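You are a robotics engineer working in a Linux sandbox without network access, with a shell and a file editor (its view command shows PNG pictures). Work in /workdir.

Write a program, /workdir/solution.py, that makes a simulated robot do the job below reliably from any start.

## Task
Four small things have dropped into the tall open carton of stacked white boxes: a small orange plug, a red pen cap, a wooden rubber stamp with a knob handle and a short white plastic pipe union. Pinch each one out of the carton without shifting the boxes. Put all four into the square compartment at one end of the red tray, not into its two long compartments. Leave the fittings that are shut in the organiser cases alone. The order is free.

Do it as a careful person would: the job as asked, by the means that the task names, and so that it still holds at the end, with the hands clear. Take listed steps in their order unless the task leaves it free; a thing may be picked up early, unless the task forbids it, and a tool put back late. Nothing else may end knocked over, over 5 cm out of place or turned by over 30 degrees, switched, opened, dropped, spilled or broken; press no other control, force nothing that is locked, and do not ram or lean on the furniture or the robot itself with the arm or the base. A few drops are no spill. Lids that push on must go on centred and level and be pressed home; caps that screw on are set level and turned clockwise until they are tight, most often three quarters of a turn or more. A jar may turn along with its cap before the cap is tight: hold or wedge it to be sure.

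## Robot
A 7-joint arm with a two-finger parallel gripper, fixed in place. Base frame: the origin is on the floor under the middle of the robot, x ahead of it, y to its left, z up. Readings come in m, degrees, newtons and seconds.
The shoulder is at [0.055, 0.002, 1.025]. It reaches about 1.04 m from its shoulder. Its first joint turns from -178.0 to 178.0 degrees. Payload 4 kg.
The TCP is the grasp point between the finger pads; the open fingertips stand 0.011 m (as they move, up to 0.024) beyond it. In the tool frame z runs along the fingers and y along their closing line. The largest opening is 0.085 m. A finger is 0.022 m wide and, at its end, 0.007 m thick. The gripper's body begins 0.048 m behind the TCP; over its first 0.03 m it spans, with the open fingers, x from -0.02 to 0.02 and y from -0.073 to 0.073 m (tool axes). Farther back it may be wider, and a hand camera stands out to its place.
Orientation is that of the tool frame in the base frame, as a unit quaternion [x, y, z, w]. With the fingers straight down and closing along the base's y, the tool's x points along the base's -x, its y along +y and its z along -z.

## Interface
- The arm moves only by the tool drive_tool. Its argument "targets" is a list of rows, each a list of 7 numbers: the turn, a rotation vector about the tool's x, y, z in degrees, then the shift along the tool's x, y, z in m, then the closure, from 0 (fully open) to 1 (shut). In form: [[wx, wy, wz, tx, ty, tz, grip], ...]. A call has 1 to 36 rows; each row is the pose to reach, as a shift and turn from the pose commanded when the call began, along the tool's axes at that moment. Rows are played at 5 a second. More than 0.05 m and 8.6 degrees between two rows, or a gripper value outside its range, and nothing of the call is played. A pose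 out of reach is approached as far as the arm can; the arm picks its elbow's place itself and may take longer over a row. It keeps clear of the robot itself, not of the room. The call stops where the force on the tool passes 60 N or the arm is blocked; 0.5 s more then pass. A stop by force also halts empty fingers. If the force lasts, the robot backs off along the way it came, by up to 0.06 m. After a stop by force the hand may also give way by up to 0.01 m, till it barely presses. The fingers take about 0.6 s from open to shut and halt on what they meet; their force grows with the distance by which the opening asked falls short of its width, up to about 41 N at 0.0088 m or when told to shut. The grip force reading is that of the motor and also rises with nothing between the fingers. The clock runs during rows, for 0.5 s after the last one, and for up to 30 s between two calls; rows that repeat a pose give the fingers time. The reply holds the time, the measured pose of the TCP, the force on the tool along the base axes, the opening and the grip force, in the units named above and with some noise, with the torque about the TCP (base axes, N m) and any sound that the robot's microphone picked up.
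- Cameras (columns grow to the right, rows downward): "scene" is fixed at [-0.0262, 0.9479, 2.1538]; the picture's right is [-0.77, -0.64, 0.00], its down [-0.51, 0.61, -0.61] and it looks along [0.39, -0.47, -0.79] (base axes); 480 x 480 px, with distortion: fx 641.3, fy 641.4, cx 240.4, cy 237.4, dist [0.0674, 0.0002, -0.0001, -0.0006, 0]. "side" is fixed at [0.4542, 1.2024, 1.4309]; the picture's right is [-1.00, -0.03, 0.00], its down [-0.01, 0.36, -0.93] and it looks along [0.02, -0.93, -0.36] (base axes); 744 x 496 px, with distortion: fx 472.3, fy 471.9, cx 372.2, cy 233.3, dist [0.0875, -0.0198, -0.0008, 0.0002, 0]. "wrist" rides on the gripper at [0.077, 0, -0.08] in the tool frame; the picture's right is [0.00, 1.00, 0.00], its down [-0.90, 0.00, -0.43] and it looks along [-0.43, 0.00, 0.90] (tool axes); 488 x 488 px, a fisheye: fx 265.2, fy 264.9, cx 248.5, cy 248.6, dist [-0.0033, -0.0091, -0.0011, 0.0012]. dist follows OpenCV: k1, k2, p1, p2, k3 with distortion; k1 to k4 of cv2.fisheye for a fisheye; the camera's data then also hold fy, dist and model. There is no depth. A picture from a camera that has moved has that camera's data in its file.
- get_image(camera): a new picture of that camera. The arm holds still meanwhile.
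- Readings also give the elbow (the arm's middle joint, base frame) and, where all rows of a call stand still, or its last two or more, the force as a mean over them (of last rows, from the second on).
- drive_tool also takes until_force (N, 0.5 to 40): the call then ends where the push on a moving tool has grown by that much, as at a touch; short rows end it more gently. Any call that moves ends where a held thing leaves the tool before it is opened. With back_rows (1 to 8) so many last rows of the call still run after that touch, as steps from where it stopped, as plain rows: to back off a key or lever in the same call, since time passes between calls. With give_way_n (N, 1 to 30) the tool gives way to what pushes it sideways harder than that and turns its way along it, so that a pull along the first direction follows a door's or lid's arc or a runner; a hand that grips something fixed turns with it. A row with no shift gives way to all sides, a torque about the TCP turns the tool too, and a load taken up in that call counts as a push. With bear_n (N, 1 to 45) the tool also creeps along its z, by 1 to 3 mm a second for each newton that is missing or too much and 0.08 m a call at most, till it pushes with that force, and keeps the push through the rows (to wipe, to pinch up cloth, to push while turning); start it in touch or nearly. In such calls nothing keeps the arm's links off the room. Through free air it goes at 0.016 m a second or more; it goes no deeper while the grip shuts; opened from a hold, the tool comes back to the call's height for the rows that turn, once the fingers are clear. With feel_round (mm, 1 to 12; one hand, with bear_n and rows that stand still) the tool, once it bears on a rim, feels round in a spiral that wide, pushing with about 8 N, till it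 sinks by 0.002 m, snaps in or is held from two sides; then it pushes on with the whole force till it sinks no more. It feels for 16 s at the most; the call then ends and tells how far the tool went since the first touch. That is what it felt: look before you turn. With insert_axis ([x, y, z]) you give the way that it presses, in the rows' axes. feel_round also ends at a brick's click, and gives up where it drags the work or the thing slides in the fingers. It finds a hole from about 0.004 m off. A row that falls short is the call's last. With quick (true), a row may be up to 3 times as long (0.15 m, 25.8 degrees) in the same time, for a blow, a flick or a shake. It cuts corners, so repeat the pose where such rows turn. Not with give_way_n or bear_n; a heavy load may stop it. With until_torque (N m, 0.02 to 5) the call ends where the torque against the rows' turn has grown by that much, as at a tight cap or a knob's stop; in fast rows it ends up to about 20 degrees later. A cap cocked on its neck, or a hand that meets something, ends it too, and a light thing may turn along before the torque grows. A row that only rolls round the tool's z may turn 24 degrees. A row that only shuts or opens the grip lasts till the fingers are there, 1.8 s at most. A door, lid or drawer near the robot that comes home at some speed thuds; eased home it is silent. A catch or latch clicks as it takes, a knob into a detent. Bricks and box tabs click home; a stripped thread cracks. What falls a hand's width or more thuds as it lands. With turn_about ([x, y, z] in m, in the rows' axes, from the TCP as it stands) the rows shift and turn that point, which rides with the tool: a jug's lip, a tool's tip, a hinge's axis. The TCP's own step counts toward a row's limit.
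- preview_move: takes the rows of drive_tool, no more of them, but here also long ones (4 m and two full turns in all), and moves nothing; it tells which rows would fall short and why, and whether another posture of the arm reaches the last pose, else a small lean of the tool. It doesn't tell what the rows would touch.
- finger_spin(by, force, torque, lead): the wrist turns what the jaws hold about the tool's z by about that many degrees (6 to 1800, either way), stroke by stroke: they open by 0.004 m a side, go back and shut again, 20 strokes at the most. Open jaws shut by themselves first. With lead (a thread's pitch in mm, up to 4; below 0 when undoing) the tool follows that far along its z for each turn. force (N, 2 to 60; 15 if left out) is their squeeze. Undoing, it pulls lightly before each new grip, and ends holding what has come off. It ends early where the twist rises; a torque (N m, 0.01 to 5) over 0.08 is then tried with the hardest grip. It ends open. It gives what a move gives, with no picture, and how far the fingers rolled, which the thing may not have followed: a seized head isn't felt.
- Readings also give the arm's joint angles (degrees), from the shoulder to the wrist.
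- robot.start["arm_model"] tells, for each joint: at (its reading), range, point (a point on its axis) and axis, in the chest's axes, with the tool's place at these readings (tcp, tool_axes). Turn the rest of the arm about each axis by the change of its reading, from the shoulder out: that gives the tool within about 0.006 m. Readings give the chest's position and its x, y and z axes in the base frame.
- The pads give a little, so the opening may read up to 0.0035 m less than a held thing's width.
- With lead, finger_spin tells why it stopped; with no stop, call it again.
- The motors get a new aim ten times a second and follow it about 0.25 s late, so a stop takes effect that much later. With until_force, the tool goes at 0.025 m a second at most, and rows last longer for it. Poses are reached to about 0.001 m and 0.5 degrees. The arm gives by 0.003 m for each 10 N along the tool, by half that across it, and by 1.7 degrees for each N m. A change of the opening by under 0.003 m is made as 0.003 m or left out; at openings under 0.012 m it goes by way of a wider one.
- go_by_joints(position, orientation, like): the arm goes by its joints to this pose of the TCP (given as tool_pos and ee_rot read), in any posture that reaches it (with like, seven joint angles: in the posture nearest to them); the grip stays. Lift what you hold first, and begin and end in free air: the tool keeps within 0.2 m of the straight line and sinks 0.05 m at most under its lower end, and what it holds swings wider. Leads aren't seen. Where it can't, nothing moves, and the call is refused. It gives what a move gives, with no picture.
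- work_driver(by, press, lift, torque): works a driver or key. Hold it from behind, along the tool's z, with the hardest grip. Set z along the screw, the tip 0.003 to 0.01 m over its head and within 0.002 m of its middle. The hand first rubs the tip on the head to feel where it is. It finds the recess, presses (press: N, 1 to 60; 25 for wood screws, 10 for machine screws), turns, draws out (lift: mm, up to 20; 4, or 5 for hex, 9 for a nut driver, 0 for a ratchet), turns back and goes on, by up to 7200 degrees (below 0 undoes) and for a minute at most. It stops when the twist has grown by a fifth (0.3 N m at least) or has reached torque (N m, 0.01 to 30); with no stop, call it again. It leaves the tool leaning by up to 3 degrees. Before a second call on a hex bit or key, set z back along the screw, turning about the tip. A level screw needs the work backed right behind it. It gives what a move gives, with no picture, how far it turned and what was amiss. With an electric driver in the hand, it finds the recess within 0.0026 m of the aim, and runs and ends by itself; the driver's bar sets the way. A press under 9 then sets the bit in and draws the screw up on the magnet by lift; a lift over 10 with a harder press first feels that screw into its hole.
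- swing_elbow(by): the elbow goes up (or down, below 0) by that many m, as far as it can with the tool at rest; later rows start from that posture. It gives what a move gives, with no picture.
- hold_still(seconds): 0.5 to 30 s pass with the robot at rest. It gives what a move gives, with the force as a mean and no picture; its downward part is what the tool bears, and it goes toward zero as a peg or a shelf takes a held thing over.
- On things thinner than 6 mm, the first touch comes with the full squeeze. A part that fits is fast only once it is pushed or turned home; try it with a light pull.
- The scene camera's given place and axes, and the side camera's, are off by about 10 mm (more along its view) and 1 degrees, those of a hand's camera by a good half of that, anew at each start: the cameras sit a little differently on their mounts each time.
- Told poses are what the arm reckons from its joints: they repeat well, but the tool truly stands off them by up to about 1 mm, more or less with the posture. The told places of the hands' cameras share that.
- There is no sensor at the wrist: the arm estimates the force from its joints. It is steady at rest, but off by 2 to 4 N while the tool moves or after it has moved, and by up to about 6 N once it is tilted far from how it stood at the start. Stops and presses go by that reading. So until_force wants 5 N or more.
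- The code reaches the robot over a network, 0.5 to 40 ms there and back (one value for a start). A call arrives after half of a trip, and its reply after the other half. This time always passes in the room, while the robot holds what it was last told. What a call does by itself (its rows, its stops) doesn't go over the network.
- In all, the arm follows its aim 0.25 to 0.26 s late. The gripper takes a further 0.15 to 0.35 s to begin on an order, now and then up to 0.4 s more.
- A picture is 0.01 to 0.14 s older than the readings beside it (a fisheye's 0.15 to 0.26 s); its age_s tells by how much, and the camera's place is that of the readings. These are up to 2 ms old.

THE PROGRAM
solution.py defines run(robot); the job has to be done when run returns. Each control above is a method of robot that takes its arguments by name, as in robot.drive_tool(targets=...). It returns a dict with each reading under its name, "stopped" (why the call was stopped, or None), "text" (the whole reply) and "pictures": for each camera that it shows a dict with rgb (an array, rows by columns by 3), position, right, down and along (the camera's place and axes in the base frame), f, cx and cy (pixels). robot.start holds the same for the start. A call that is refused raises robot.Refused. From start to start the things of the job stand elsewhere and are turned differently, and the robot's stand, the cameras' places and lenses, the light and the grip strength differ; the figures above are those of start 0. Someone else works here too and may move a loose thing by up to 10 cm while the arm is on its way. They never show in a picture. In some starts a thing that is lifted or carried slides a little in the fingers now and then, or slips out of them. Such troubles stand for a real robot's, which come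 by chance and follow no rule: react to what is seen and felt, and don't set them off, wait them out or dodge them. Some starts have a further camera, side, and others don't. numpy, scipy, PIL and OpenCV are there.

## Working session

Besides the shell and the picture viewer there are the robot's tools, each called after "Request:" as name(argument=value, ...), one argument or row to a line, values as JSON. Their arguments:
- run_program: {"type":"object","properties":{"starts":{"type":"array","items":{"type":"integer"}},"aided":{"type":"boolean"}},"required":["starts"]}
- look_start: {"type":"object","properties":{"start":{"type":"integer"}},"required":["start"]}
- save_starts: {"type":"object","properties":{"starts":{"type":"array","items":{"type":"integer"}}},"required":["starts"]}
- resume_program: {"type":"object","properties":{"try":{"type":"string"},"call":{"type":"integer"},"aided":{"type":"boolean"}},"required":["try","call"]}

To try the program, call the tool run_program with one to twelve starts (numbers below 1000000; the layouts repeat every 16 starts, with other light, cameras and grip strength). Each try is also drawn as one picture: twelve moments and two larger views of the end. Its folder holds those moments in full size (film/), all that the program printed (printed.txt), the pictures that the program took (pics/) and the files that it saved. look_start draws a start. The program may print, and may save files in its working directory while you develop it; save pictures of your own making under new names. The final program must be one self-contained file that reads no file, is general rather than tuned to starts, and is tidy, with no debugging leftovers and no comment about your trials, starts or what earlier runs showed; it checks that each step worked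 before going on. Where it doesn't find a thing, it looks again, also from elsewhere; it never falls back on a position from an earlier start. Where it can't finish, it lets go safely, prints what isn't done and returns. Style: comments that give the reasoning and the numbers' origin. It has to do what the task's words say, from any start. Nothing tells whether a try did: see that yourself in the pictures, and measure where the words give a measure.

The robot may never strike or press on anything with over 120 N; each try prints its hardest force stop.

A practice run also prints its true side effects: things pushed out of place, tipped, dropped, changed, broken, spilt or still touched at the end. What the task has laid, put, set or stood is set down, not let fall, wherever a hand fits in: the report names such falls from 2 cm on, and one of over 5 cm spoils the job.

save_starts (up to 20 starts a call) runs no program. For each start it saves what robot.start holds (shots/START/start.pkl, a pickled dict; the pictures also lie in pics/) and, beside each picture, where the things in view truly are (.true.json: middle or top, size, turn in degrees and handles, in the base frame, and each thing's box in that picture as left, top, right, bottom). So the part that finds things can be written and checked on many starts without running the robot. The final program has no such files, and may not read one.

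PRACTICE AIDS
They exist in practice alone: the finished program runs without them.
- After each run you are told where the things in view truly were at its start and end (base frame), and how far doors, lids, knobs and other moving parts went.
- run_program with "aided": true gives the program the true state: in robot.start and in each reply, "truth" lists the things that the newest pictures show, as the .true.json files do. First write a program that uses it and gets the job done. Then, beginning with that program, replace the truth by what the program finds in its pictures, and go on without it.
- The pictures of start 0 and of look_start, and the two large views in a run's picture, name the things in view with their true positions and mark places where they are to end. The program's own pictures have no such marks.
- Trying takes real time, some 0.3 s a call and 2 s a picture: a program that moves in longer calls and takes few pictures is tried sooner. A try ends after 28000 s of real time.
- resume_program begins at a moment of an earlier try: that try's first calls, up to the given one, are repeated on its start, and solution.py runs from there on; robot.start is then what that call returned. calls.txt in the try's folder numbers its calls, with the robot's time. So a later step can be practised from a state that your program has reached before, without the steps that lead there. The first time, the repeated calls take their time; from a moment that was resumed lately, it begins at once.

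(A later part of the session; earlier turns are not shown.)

View /workdir/dev/w.png

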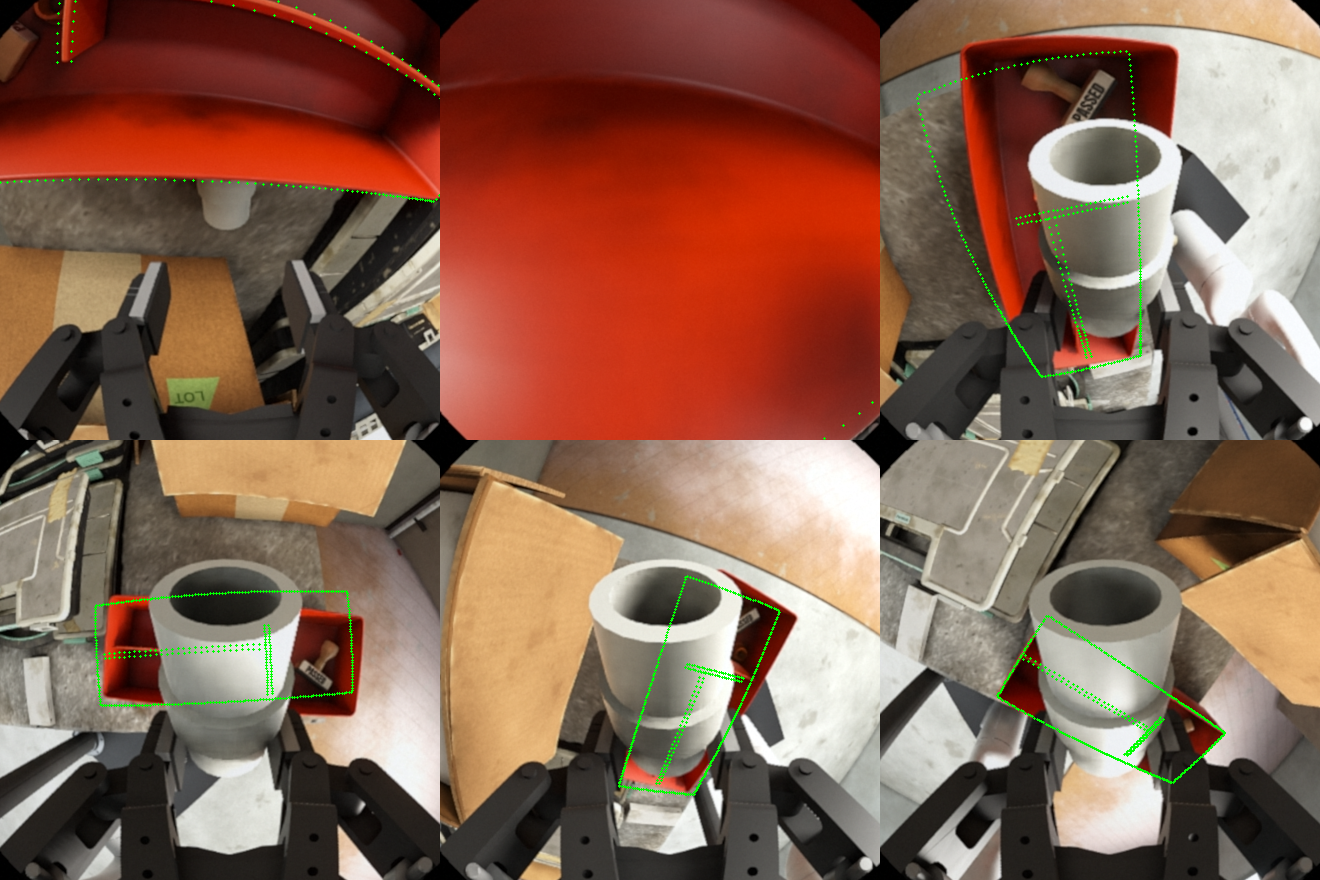

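```bash
cd /workdir; ls; ls dev src; wc -l src/*
```

```text
__pycache__
dev
pics
runs
shots
solution.py
src
src_012
src_013
src_before_tidy
start0
dev:
a.txt
a37.py
a38.py
a69.py
aided_tail.py
b.txt
ba0.py
ba1.py
build.sh
c38.py
c95.py
c95b.py
c95c.py
c95d.py
c95e.py
cache
cam.py
cart.py
caselib.py
cases.py
chk.py
clut.py
d0.npy
d10.npy
d3.npy
d5.npy
d6.npy
d9.npy
diag.py
dpv0.npy
dpv10.npy
dpv3.npy
dpv5.npy
dpv6.npy
dpv9.npy
drops.py
drops0.txt
e.py
e1.py
e2.py
e3.py
e4.py
e5.py
e6.py
e7.py
e8.py
ed.py
edges.py
fing.py
fk.py
fset.py
ftest.py
handm.py
hard.py
hard2.py
hard3.py
hardlib.py
hem.py
hem2.py
hem3.py
kin.py
land.py
late.py
lg.sh
lib.py
load.py
lying.py
map1.py
maps.py
moves.py
mv.py
mv2.py
newlay.py
o1.txt
o2.txt
ortho.py
plantest.py
plantest2.py
prof.py
resume.py
rk.py
rk2.py
routesa.pkl
routesb.pkl
sabo.py
sc0.png
sc1.png
sc2.png
sc3.png
sheet.py
short.py
summ.py
summ2.py
sweep.py
t.py
t1.py
t2.py
t3.py
t4.py
t5.py
t6.py
tail.py
tidy.py
tidy2.py
traym.py
truthworld.py
v.py
v1.py
v2.py
v3.py
v4.py
var1.py
w.png
w.py
w0.png
w1.py
w2.png
w2.py

src:
1_base.py
2_arm.py
3_world.py
4_plan.py
5_see.py
6_find.py
7_job.py
   182 src/1_base.py
   224 src/2_arm.py
   207 src/3_world.py
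   542 src/4_plan.py
   304 src/5_see.py
   336 src/6_find.py
   477 src/7_job.py
  2272 total
```

```bash
cd /workdir; cat src/1_base.py src/2_arm.py src/3_world.py
```

```text
"""Pinch four small things out of the tall carton and set them down in the tray's square compartment.

The hand's camera surveys the bench and is calibrated from that survey. Models of the carton, its boxes, the tray
and the four things are fitted to the pictures. Each grasp, path and set-down is then chosen by the room it leaves
between a model of the hand and those models, and is checked by a new picture or by the fingers' readings.

Lengths are in m and angles in radians. The sizes of the things, the tray and the carton are those that calibrated
pictures of them give; where anything stands is always found anew.
"""
import itertools
from contextlib import suppress
from copy import copy
from dataclasses import dataclass, replace
from functools import cached_property, lru_cache

import cv2
import numpy as np
from scipy import fft, ndimage
from scipy.optimize import least_squares
from scipy.sparse import coo_matrix
from scipy.sparse.csgraph import connected_components
from scipy.spatial import ConvexHull, cKDTree
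from scipy.spatial.transform import Rotation

UP = np.array([0.0, 0.0, 1.0])
DEG = np.pi / 180


class Trouble(Exception):
    """A step didn't work; the caller looks again and tries anew, or gives up."""


class NoWay(Trouble):
    """The arm can't get to a pose."""


# ---------------------------------------------------------------------------------------------------- geometry

def unit(v):
    return v / (np.linalg.norm(v, axis=-1, keepdims=True) + 1e-12)


def turn(rotvec):
    rotvec = np.array(rotvec, float)
    return Rotation.from_rotvec(rotvec.reshape(-1, 3)).as_matrix().reshape(rotvec.shape[:-1] + (3, 3))


def yawed(angle):
    return turn(np.multiply.outer(angle, UP))


def bearing(angle):
    return np.stack([np.cos(angle), np.sin(angle)], -1)


def wrap(angle):
    return (angle + np.pi) % (2 * np.pi) - np.pi


def grid(*axes):
    return np.stack(np.meshgrid(*axes, indexing="ij"), -1).reshape(-1, len(axes))


@dataclass(frozen=True, eq=False)
class Frame:
    """A place p and axes R (columns), or a whole array of them."""
    p: np.ndarray
    R: np.ndarray

    def __matmul__(self, inner):
        return Frame(self.p + np.einsum("...ij,...j->...i", self.R, inner.p), self.R @ inner.R)

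    def __getitem__(self, index):
        return Frame(self.p[index], self.R[index])

    def __len__(self):
        return len(self.p)

    @property
    def inverse(self):
        back = np.swapaxes(self.R, -1, -2)
        return Frame(-np.einsum("...ij,...j->...i", back, self.p), back)

    def out(self, points):
        """Own coordinates (n, 3) to outer ones (..., n, 3)."""
        return np.asarray(points) @ np.swapaxes(self.R, -1, -2) + self.p[..., None, :]

    def into(self, points):
        return (np.asarray(points) - self.p) @ self.R


def stacked(frames):
    """One flat array of frames from single frames or arrays of them."""
    return Frame(np.vstack([f.p.reshape(-1, 3) for f in frames]), np.vstack([f.R.reshape(-1, 3, 3) for f in frames]))


def level_frame(p, yaw=0.0):
    return Frame(np.array(p, float), yawed(yaw))


def heading_of(frame):
    return np.arctan2(frame.R[1, 0], frame.R[0, 0])


def box_points(low, high, step):
    points = grid(*[np.linspace(a, b, max(2, round((b - a) / step) + 1)) for a, b in zip(low, high)])
    return points[(np.isclose(points, low) | np.isclose(points, high)).any(1)]


def tube_points(radius, z0, z1, step):
    angle, z = grid(np.linspace(0, 2 * np.pi, int(2 * np.pi * radius / step) + 1, endpoint=False),
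                    np.linspace(z0, z1, int(abs(z1 - z0) / step) + 2)).T
    return np.c_[radius * np.cos(angle), radius * np.sin(angle), z]


@dataclass(frozen=True, eq=False)
class Solid:
    """A box, or a cylinder along its z, by its middle and half sizes."""
    frame: Frame
    half: np.ndarray
    round: bool = False

    def distance(self, points):
        q = np.abs((points - self.frame.p.astype(points.dtype)) @ self.frame.R.astype(points.dtype))
        hx, hy, hz = self.half.astype(points.dtype)
        if self.round:
            gaps = [np.hypot(q[..., 0], q[..., 1]) - hx, q[..., 2] - hz]
        else:
            gaps = [q[..., 0] - hx, q[..., 1] - hy, q[..., 2] - hz]
        return np.sqrt(sum(np.maximum(g, 0) ** 2 for g in gaps)) + np.minimum(np.maximum.reduce(gaps), 0)

    def hides(self, eye, points):
        """Whether the solid lies between an eye and each point."""
        origin, ray = self.frame.into(eye), (points - eye) @ self.frame.R + 1e-12
        ends = (np.array([-self.half, self.half])[:, None] - origin) / ray
        enter, leave = ends.min(0).max(1), ends.max(0).min(1)
        if self.round:
            square = (ray[:, :2] ** 2).sum(1)
            nearest = -(ray[:, :2] @ origin[:2]) / square
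            chord = np.sqrt(np.maximum(nearest ** 2 - (origin[:2] @ origin[:2] - self.half[0] ** 2) / square, 0))
            enter, leave = np.maximum(enter, nearest - chord), np.minimum(leave, nearest + chord)
        return np.maximum(enter, 0) < np.minimum(leave, 1)

    def shrunk(self, by):
        return replace(self, half=np.maximum(self.half - by, 1e-4))

    def within(self, outer):
        return replace(self, frame=outer @ self.frame)


def block(low, high, round=False):
    low, high = np.array(low, float), np.array(high, float)
    return Solid(level_frame((low + high) / 2), (high - low) / 2, round)


def distance_to(solids, points, far):
    """Distance of each point (..., 3) to the nearest solid; nothing beyond far matters."""
    flat = points.reshape(-1, 3).astype(np.float32)
    nearest = np.full(len(flat), far, np.float32)
    x, y, z = flat.T.copy()
    for solid in solids:
        extent = np.abs(solid.frame.R) @ solid.half + far
        low, high = solid.frame.p - extent, solid.frame.p + extent
        near = np.flatnonzero((z < high[2]) & (x > low[0]) & (x < high[0]) & (y > low[1]) & (y < high[1]))
        if len(near):
            nearest[near] = np.minimum(nearest[near], solid.distance(flat[near]))
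    return nearest.reshape(points.shape[:-1])


def hidden(solids, eye, points):
    result = np.zeros(len(points), bool)
    for solid in solids:
        result |= solid.hides(eye, points)
    return result


def clearance(solids, frames, points, far):
    """Least distance to the solids of a body (its surface points) in each of the frames."""
    batch = max(1, 200000 // len(points))
    return np.concatenate([distance_to(solids, frames[i:i + batch].out(points), far).min(-1)
                           for i in range(0, len(frames), batch)] or [np.zeros(0)])


# ----------------------------------------------------------------------------------------------- hand and arm

# The gripper has the linkage of a Robotiq 2F-85. Its sizes are from the robot's description and that maker's drawing,
# those of the parts behind it from pictures of the hand.
FULL_OPENING = 0.085
CAMERA_ON_TOOL = np.array([0.077, 0.0, -0.08])


def finger_knee(opening):
    """(y, z) of the joint that carries a finger. It rides on a 57.5 mm link, so the tips advance as they shut."""
    out = 0.037 - (FULL_OPENING - opening) / 2
    return np.array([0.0132 + out, -0.0775 + np.sqrt(0.0575 ** 2 - out ** 2)])


def tip_depth(opening):
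    """How far the fingertips stand beyond the TCP: 11 mm open, 24 mm shut."""
    return finger_knee(opening)[1] + 0.0445


def hand_parts(opening):
    """Surface points of the fingers' and the palm's convex parts, closer together than a finger is thick."""
    hinge, motor, knee = np.array([0.0132, -0.0775]), np.array([0.0306, -0.0835]), finger_knee(opening)
    swing = np.arctan2(0.037, 0.044) - np.arctan2(*(knee - hinge))
    crank = motor + 0.0317 * bearing(swing - 0.119)
    heel, tip, face = knee + [0.018, -0.0065], tip_depth(opening), opening / 2
    finger = [box_points([-0.011, face, tip - 0.0375], [0.011, face + 0.0075, tip], 0.0055),
              box_points([-0.0075, face + 0.013, tip - 0.0375], [0.0075, face + 0.0135, tip - 0.005], 0.0065)]
    for a, b, half_width in ((hinge, knee, 0.0195), (knee, heel, 0.0135), (heel, crank, 0.0135), (crank, motor, 0.01)):
        along = unit(b - a)
        link = box_points([-half_width, -0.006, -0.004], [half_width, 0.006, np.linalg.norm(b - a) + 0.004], 0.0085)
        finger.append(np.c_[link[:, 0], a + link[:, 1:2] * [along[1], -along[0]] + link[:, 2:] * along])
    palm = box_points([-0.03, -0.02, -0.075], [0.03, 0.02, -0.064], 0.01)
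    return finger + [part * [1, -1, 1] for part in finger] + [palm]


@lru_cache(maxsize=None)
def hand_points(opening):
    """Surface points of the whole hand and wrist in the tool frame."""
    return np.vstack(hand_parts(opening) + [
        box_points([-0.032, -0.0425, -0.1], [0.032, 0.0425, -0.075], 0.014),    # housing
        box_points([-0.059, -0.018, -0.116], [-0.035, 0.018, -0.076], 0.008),   # black box opposite the camera
        box_points([0.064, -0.015, -0.11], [0.099, 0.015, -0.077], 0.011),      # camera
        box_points([0.04, -0.047, -0.17], [0.076, 0.047, -0.142], 0.015),       # white module behind it
        tube_points(0.038, -0.1, -0.142, 0.014), tube_points(0.047, -0.142, -0.35, 0.02)])


def swung(lean):
    """The least turn that takes the fingers from straight down to a lean (a level vector, as long as the angle)."""
    return turn(np.stack([lean[..., 1], -lean[..., 0], np.zeros(lean.shape[:-1])], -1))


def hand_axes(lean, twist):
    """Tool axes for a lean; twist is the bearing of the camera's side of the hand."""
    return swung(np.asarray(lean, float)) @ yawed(twist) @ np.diag([1.0, -1.0, -1.0])


class Arm:
    """Moves the robot and knows what it can reach."""

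    def __init__(self, robot):
        self.robot, self.state, self.closure = robot, robot.start, 0.0
        self.trail = stacked([self.tool])   # the poses of the last move, from its beginning
        self.model, self.first_tool = robot.start["arm_model"], self.tool
        self.joints = joints = np.array(self.model["point"]) + robot.start["chest position"]
        self.shoulder = np.array([*joints[0, :2], joints[1, 2]])
        self.upper_arm, self.forearm, self.wrist_to_tcp = np.linalg.norm(
            [joints[3] - joints[1], joints[5] - joints[3], self.tool.p - joints[5]], axis=1)

    @property
    def tool(self):
        return Frame(np.array(self.state["tool_pos"], float), Rotation.from_quat(self.state["ee_rot"]).as_matrix())

    @property
    def opening(self):
        return self.state["gripper_width"]

    @property
    def halt(self):
        """What stopped the last move, if anything did."""
        return self.state.get("stopped") or ""

    def azimuth(self, p):
        return np.arctan2(p[..., 1] - self.shoulder[1], p[..., 0] - self.shoulder[0])

    def polar(self, azimuth, radius, z, lean, twist=0.0):
        """A tool pose on a bearing from the shoulder, leaning outward with the camera on top, and clear of the mast."""
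        tool = Frame(np.array([*(self.shoulder[:2] + radius * bearing(azimuth)), z]),
                     hand_axes(lean * bearing(azimuth), azimuth + twist))
        return replace(tool, p=tool.p + [max(0, 0.02 - self.off_mast(self.posture(tool)[2])), 0, 0])

    def off_mast(self, wrist):
        """The head on the robot's mast hangs over its left shoulder; a raised wrist has to stay 0.1 m ahead of that."""
        x, y, z = np.moveaxis(wrist - self.shoulder, -1, 0)
        return np.maximum.reduce([x - 0.1, -y, y - 0.35, 0.45 - z])

    def posture(self, tools):
        """Joint angles, elbow and wrist for these tool poses with the elbow straight up."""
        wrist = tools.p - self.wrist_to_tcp * tools.R[..., 2]
        line, azimuth = wrist - self.shoulder, self.azimuth(wrist)
        a, b, c = self.upper_arm, self.forearm, np.linalg.norm(line, axis=-1)
        rise = np.arcsin(line[..., 2] / c) + np.arccos(np.clip((a * a + c * c - b * b) / (2 * a * c), -1, 1))
        bend = np.arccos(np.clip((c * c - a * a - b * b) / (2 * a * b), -1, 1))
        elbow = self.shoulder + a * np.concatenate(
            [np.cos(rise)[..., None] * bearing(azimuth), np.sin(rise)[..., None]], -1)
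        fore, fingers = unit(wrist - elbow), tools.R[..., 2]
        elbow_axis, wrist_axis = yawed(azimuth)[..., 1], unit(np.cross(fore, fingers))

        def about(axis, first, second):
            return np.arctan2((np.cross(first, second) * axis).sum(-1), (first * second).sum(-1))

        angles = [azimuth, np.pi / 2 - rise, 0 * rise, bend, -about(fore, elbow_axis, wrist_axis),
                  about(wrist_axis, fore, fingers), -about(fingers, wrist_axis, -tools.R[..., 1])]
        return np.stack(angles, -1), elbow, wrist

    def reaches(self, tools, spare=0.0):
        """True where every joint keeps well off its stops, and the elbow and wrist off their stretched postures."""
        angles, _, wrist = self.posture(tools)
        bend, roll, pitch, twist = np.moveaxis(angles[..., 3:] / DEG, -1, 0)
        return ((bend > 16 + spare) & (bend < 138 - spare) & (np.abs(roll) < 100) & (pitch > 14)
                & (pitch < 112 - spare) & (np.abs(twist) < 150 - spare) & (self.off_mast(wrist) > 0))

    def lean_and_twist(self, tool):
        """The inverse of hand_axes, with the twist counted so that going there doesn't wind up the last joint."""
        fingers, azimuth = tool.R[:, 2], self.azimuth(tool.p)
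        lean = np.arccos(np.clip(-fingers[2], -1, 1)) * unit(fingers[:2])
        side = swung(lean).T @ tool.R[:, 0]
        return lean, azimuth + wrap(np.arctan2(side[1], side[0]) - azimuth)

    def leaned(self, p, lean, twist):
        """Tool poses at points (n, 3), each leaning outward by as little more as the arm needs; and which work."""
        more = np.arange(0, 50, 0.5)[:, None] * DEG * bearing(self.azimuth(p))[:, None]
        axes = hand_axes(np.reshape(lean, (-1, 1, 2)) + more, np.reshape(twist, (-1, 1)))
        good = self.reaches(Frame(p[:, None], axes))
        return Frame(p, axes[np.arange(len(p)), good.argmax(1)]), good.any(1)

    def within_reach(self, p, lean, twist):
        tools, good = self.leaned(p, lean, twist)
        return tools if good.all() else None

    def follow(self, tools, settle=3, **guard):
        """Play tool poses as rows; False if the arm is stopped or falls short.

        Three repeats let it come to rest before a picture, which is 0.25 s old.
        """
        order, self.trail = list(range(len(tools))) + [len(tools) - 1] * settle, stacked([self.tool, tools])
        for first in range(0, len(order), 36):
            poses = tools[order[first:first + 36]]
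            rows = self.tool.inverse @ poses
            turns = Rotation.from_matrix(rows.R).as_rotvec(degrees=True)
            self.state = self.robot.drive_tool(
                targets=np.c_[turns, rows.p, np.full(len(rows), self.closure)].tolist(), **guard)
            if not self.is_at(poses[-1]):
                return False
        return True

    def is_at(self, goal):
        """Poses are reached to 1 mm and 0.5 degrees, and a touch adds up to 3 mm."""
        miss = self.tool.inverse @ goal
        return not self.halt and np.linalg.norm(miss.p) < 0.004 and Rotation.from_matrix(miss.R).magnitude() < 2.5 * DEG

    def travel(self, poses, **how):
        """Follow closely spaced poses, leaving out as many as rows of 30 mm and 7.5 degrees allow."""
        kept, last = [], self.tool
        for index in range(len(poses) - 1):
            step = last.inverse @ poses[index + 1]
            if np.linalg.norm(step.p) > 0.03 or Rotation.from_matrix(step.R).magnitude() > 7.5 * DEG:
                kept.append(index)
                last = poses[index]
        return self.follow(poses[kept + [len(poses) - 1]], **how)

    def retreat(self):
        """Go back along the last move, from wherever it was stopped."""
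        offsets = self.tool.inverse @ self.trail
        reached = (np.linalg.norm(offsets.p, axis=1) + 0.2 * Rotation.from_matrix(offsets.R).magnitude()).argmin()
        return all(self.glide(pose, settle=0) for pose in self.trail[max(reached - 1, 0)::-1])

    def glide(self, goal, step=0.03, **how):
        """Go straight to a pose, by step and at most 6 degrees a row."""
        now = self.tool
        change = Rotation.from_matrix(now.R.T @ goal.R).as_rotvec()
        rows = int(max(np.linalg.norm(goal.p - now.p) / step, np.linalg.norm(change) / (6 * DEG))) + 1
        share = np.arange(1, rows + 1)[:, None] / rows
        return self.follow(Frame(now.p + share * (goal.p - now.p), now.R @ turn(share * change)), **how)

    def set_fingers(self, opening):
        """Five still rows cover the gripper's delay (0.75 s at worst) and its travel."""
        self.closure = float(np.clip(1 - opening / FULL_OPENING, 0, 1))
        self.state = self.robot.drive_tool(targets=[[0, 0, 0, 0, 0, 0, self.closure]] * 5)

    def rest(self, seconds):
        self.state = self.robot.hold_still(seconds=seconds)

    def way_by_joints(self, goal):
        """The tool's poses if all joints turn evenly till it is at a goal with the elbow up."""
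        angles = np.linspace(self.state["joint angles"], self.posture(goal)[0] / DEG, 24) - self.model["at"]
        moved = level_frame([0, 0, 0])
        for angle, point, axis in zip(angles.T * DEG, self.joints, self.model["axis"]):
            axes = turn(np.outer(angle, axis))
            moved = moved @ Frame(point - axes @ point, axes)
        return moved @ self.first_tool

    def go_by_joints(self, goal):
        """Go to a pose in free air and come to rest there with the elbow up."""
        self.trail = self.way_by_joints(goal)
        self.state = self.robot.go_by_joints(
            position=goal.p.tolist(), orientation=Rotation.from_matrix(goal.R).as_quat().tolist(),
            like=(self.posture(goal)[0] / DEG).tolist())
        if not self.is_at(goal):
            return False
        self.rest(0.5)
        return True

    def may_drift(self, goal):
        """Rows let the first joint run off toward its stop when the upper arm stands near upright, or has begun to."""
        now, then = self.posture(stacked([self.tool, goal]))[0] / DEG
        return min(now[1], then[1]) < 12 or abs(self.state["joint angles"][0] - now[0]) > 45

    def raise_elbow(self):
        """The elbow drifts sideways as the arm works, but reach and clearance are reckoned with it up."""
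        sag = self.posture(self.tool)[1][2] - self.state["elbow"][2]
        if sag > 0.012:
            self.state = self.robot.swing_elbow(by=float(sag))


# ------------------------------------------------------------------------------------------------- the things

@dataclass(frozen=True)
class Hold:
    """A way to take a thing between the pads."""
    z: float                # of the middle of the pinch, in the thing's frame
    width: float
    cost: float = 0.0       # of a hold that is less sure
    along: int = None       # the thing's axis along which the pads shut, or None for any line across its z
    x: float = 0.0


@dataclass(frozen=True, eq=False)
class Kind:
    """A thing turned about its z, with its foot at z = 0."""
    name: str
    profile: tuple          # (radius, z) from the foot up
    bore: float             # radius of the hole in its top, or 0
    base: tuple             # half length, half width and height of a block under it, or ()
    slack: float            # by how much the pads may turn it; the longer it is, the more room that takes
    holds: tuple

    @property
    def height(self):
        return self.profile[-1][1]

    def middle(self, frame):
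        return frame.p + frame.R[:, 2] * self.height / 2

    def shift(self, first, second):
        """How far its ends, or a corner of its base, lie apart in two frames. A half turn changes nothing."""
        ends = np.array([[0, 0, 0], [0, 0, self.height], self.base or (0, 0, 0)])
        same = [ends, ends * [-1, -1, 1]] + [[0, 0, self.height] - ends] * (self is UNION)
        return min(np.linalg.norm(first.out(ends) - second.out(other), axis=1).max() for other in same)

    @cached_property
    def solids(self):
        parts = [block([-max(r0, r1)] * 2 + [z0], [max(r0, r1)] * 2 + [z1], round=True)
                 for (r0, z0), (r1, z1) in zip(self.profile, self.profile[1:]) if z1 > z0]
        if self.base:
            parts.append(block([-self.base[0], -self.base[1], 0], self.base))
        return parts

    @cached_property
    def points(self):
        radii, heights = np.array(self.profile).T
        levels = [(np.interp(z, heights, radii), z) for z in np.arange(heights[0] + 0.004, heights[-1], 0.008)]
        foot = [(r, heights[0]) for r in np.arange(0.002, radii[0] - 0.003, 0.007)]
        parts = [tube_points(r, z, z, 0.006)[::2] for r, z in foot + levels + list(self.profile)]
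        if self.base:
            parts.append(box_points([-self.base[0], -self.base[1], 0], self.base, 0.0075))
        return np.vstack(parts)

    @cached_property
    def rests(self):
        """The frames in which it can rest with its middle over the origin of a level floor, upright first."""
        def on_its_side(low_radius, roll):
            # It rolls on its widest part near the foot and on the part near the top that touches next.
            z0 = self.base[2] if self.base else max(z for r, z in self.profile if r == low_radius)
            dip = min(np.arctan2(low_radius - r, z - z0) for r, z in self.profile if z > z0)
            lies_flat = z0 > self.height / 2
            return turn([0, np.pi / 2 + (0 if lies_flat else dip), 0]) @ yawed(roll)

        if self.base:
            axes = [np.eye(3), on_its_side(self.base[1], np.pi / 2), on_its_side(self.base[0], 0)]
        else:
            axes = [np.eye(3), on_its_side(max(r for r, z in self.profile), 0)]
            if self.profile[0][0] != self.profile[-1][0]:
                axes.append(turn([0, np.pi, 0]))
        return [Frame(np.array([*(-R[:2, 2] * self.height / 2), -(self.points @ R[2]).min()]), R) for R in axes]


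def resting(kind, frame):
    """The nearest frame in which a thing that is let go lies flat, on the floor that it touches now."""
    ups = [rest.R[2] * [sx, sy, 1] for rest in kind.rests for sx, sy in ((1, 1), (-1, -1))]
    if not kind.base:
        ups = [np.append(np.hypot(*up[:2]) * unit(frame.R[2, :2]), up[2]) for up in ups]
    axes = Rotation.align_vectors([UP], [frame.R @ max(ups, key=lambda up: up @ frame.R[2])])[0].as_matrix() @ frame.R
    low = frame.out(kind.points)[:, 2].min() - (kind.points @ axes[2]).min()
    return Frame(np.append((kind.middle(frame) - axes[:, 2] * kind.height / 2)[:2], low), axes)


# The first hold of each is the one for a thing that stands free; the others serve when it lies or is hemmed in.
PLUG = Kind("orange plug", ((0.0155, 0), (0.0155, 0.002), (0.0114, 0.002), (0.0106, 0.02)), 0.0086, (), 46 * DEG,
            (Hold(0.0165, 0.023), Hold(0.002, 0.031, 0.3), Hold(0.01, 0.02, 0.1, along=2)))
CAP = Kind("red pen cap", ((0.0086, 0), (0.0086, 0.0395), (0.0068, 0.042)), 0, (), 46 * DEG,
           (Hold(0.032, 0.018), Hold(0.021, 0.018, 0.1), Hold(0.01, 0.018, 0.2), Hold(0.021, 0.042, 0.5, along=2)))
STAMP = Kind("rubber stamp", ((0.008, 0.0205), (0.008, 0.046), (0.014, 0.0585), (0.014, 0.069), (0.0115, 0.074),
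                              (0.0062, 0.078)), 0, (0.0305, 0.0145, 0.0205), 25 * DEG,
             (Hold(0.064, 0.028), Hold(0.01, 0.061, 0.3, along=0), Hold(0.039, 0.078, 0.5, along=2),
              *[Hold(0.01, 0.029, 0.3, along=1, x=x) for x in (-0.02, 0.02)],
              *[Hold(0.01, 0.0205, 0.5, along=2, x=x) for x in (-0.028, 0.028)]))
UNION = Kind("pipe union", ((0.0191, 0), (0.0191, 0.0295), (0.0222, 0.0295), (0.0222, 0.0505), (0.0191, 0.0505),
                            (0.0191, 0.08)), 0.0143, (), 25 * DEG,
             (*[Hold(0.04 + side * z, 0.038, cost) for side in (1, -1) for z, cost in ((0.029, 0), (0.036, 0.35))],
              Hold(0.04, 0.0444, 0.2), Hold(0.04, 0.08, 0.5, along=2)))
# Low things go first: for them the hand must dip deepest into the compartment, so it has to be emptiest.
KINDS = (PLUG, CAP, STAMP, UNION)

# The tray's frame lies in the middle of its rim, with x toward the square compartment.
TRAY_HALF = (0.1815, 0.0705)
TRAY_HEIGHT, TRAY_FLOOR, DIVIDER_TOP, DIVIDER_X, DIVIDER_END = 0.0875, -0.0835, -0.0165, 0.062, 0.03
SQUARE_LOW, SQUARE_HIGH = np.array([0.066, -0.066]), np.array([0.177, 0.066])

# The carton's frame lies in the middle of its rim, with y along it. Its flaps hang down outside.
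CARTON_HALF, CARTON_HEIGHT, FLAP_LENGTH = (0.136, 0.216), 0.308, 0.145


def walls(half, depth, thickness):
    """The four walls under a rectangular rim."""
    (x, y), t = half, thickness / 2
    return ([block([s * x - t, -y - t, -depth], [s * x + t, y + t, 0]) for s in (-1, 1)]
            + [block([-x - t, s * y - t, -depth], [x + t, s * y + t, 0]) for s in (-1, 1)])


TRAY_WALLS = walls(TRAY_HALF, TRAY_HEIGHT, 0.008) + [
    block([DIVIDER_X - 0.003, -TRAY_HALF[1], TRAY_FLOOR], [DIVIDER_X + 0.003, DIVIDER_END + 0.002, DIVIDER_TOP]),
    block([-TRAY_HALF[0], -0.003, TRAY_FLOOR], [DIVIDER_X, 0.003, DIVIDER_TOP])]


def flap_hinge(side):
    """Frame on the middle of one of the carton's four sides: x points out, y along the hinge. Also half its length."""
    axes = yawed(side * np.pi / 2)
    return Frame(axes[:, 0] * CARTON_HALF[side % 2], axes), CARTON_HALF[1 - side % 2]


def flap(side, angle):
    """A flap that stands off the wall by angle, filled in down to the wall so that no finger goes behind it."""
    hinge, half = flap_hinge(side)
    return [block([-0.004, -half, -FLAP_LENGTH], [0.005, half, 0]).within(hinge @ Frame(np.zeros(3), turn([0, -a, 0])))
            for a in (angle, angle / 2)]


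class World:
    """What is known of the bench."""

    def __init__(self):
        self.tray = None        # Frame
        self.carton = None      # Frame
        self.flaps = []         # angle of each flap off its wall
        self.fill = None        # height of the packed boxes' top layer in the carton
        self.boxes = []         # Solids: the boxes stacked on that layer
        self.clutter = []       # Solids: whatever else stands on and behind the bench
        self.things = {}        # Kind: Frame

    @property
    def bench(self):
        return self.tray.p[2] - TRAY_HEIGHT

    @property
    def square(self):
        """The middle of the square compartment, half way down."""
        return self.tray.out([[*(SQUARE_LOW + SQUARE_HIGH) / 2, TRAY_FLOOR / 2]])[0]

    def with_thing(self, kind, frame):
        """The world as it would be with one thing elsewhere."""
        other = copy(self)
        other.things = {**self.things, kind: frame}
        return other

    def beyond(self, points):
        """How far points lie outside the ground that the carton and the tray span, and the bearing of that way out."""
        corners = grid([-1, 1], [-1, 1], [0])
        sides = ConvexHull(np.vstack([self.carton.out(corners * [*CARTON_HALF, 0]),
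                                      self.tray.out(corners * [*TRAY_HALF, 0])])[:, :2]).equations
        distances = points[..., :2] @ sides[:, :2].T + sides[:, 2]
        return distances.max(-1), np.arctan2(sides[:, 1], sides[:, 0])[distances.argmax(-1)]

    def floors(self):
        """The level surfaces on which things stand."""
        x, y = CARTON_HALF
        return [block([-2, -2, 0], [2, 2, self.bench]),
                block([-x, -y, -CARTON_HEIGHT], [x, y, self.fill - self.carton.p[2]]).within(self.carton),
                block([-TRAY_HALF[0], -TRAY_HALF[1], -TRAY_HEIGHT], [*TRAY_HALF, TRAY_FLOOR]).within(self.tray)]

    def fixtures(self):
        carton = walls(CARTON_HALF, CARTON_HEIGHT, 0.008) + [s for i, a in enumerate(self.flaps) for s in flap(i, a)]
        return ([s.within(self.carton) for s in carton] + [s.within(self.tray) for s in TRAY_WALLS]
                + self.boxes + self.clutter)

    def thing_solids(self, but=None):
        return [solid.within(frame) for kind, frame in self.things.items() if kind is not but for solid in kind.solids]

    def obstacles(self, but=None):
        """Everything that stands up from the floors, save one thing."""
        return self.fixtures() + self.thing_solids(but)

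    def spots(self, middle, reach):
        """Points 4 mm apart on the open parts of the floors and the boxes' tops, within reach of a middle."""
        places = grid(*[np.arange(-reach, reach, 0.004)] * 2)
        places = middle[:2] + places[np.linalg.norm(places, axis=1) < reach]
        spots = []
        for floor in self.floors() + self.boxes:
            points = np.c_[places, np.full(len(places), floor.frame.p[2] + floor.half[2])]
            spots.append(points[floor.distance(points) < 1e-4])
        spots = np.vstack(spots)
        return spots[distance_to(self.floors() + self.fixtures(), spots + 0.008 * UP, 0.01) > 0.004]

    def in_square(self, kind):
        """Whether a thing lies down in the square compartment; 4 mm allow for the error of the fits."""
        if kind not in self.things:
            return False
        points = self.tray.into(self.things[kind].out(kind.points))
        return bool((points[:, :2] > SQUARE_LOW - 0.004).all() and (points[:, :2] < SQUARE_HIGH + 0.006).all()
                    and points[:, 2].min() < TRAY_FLOOR + 0.04)
```

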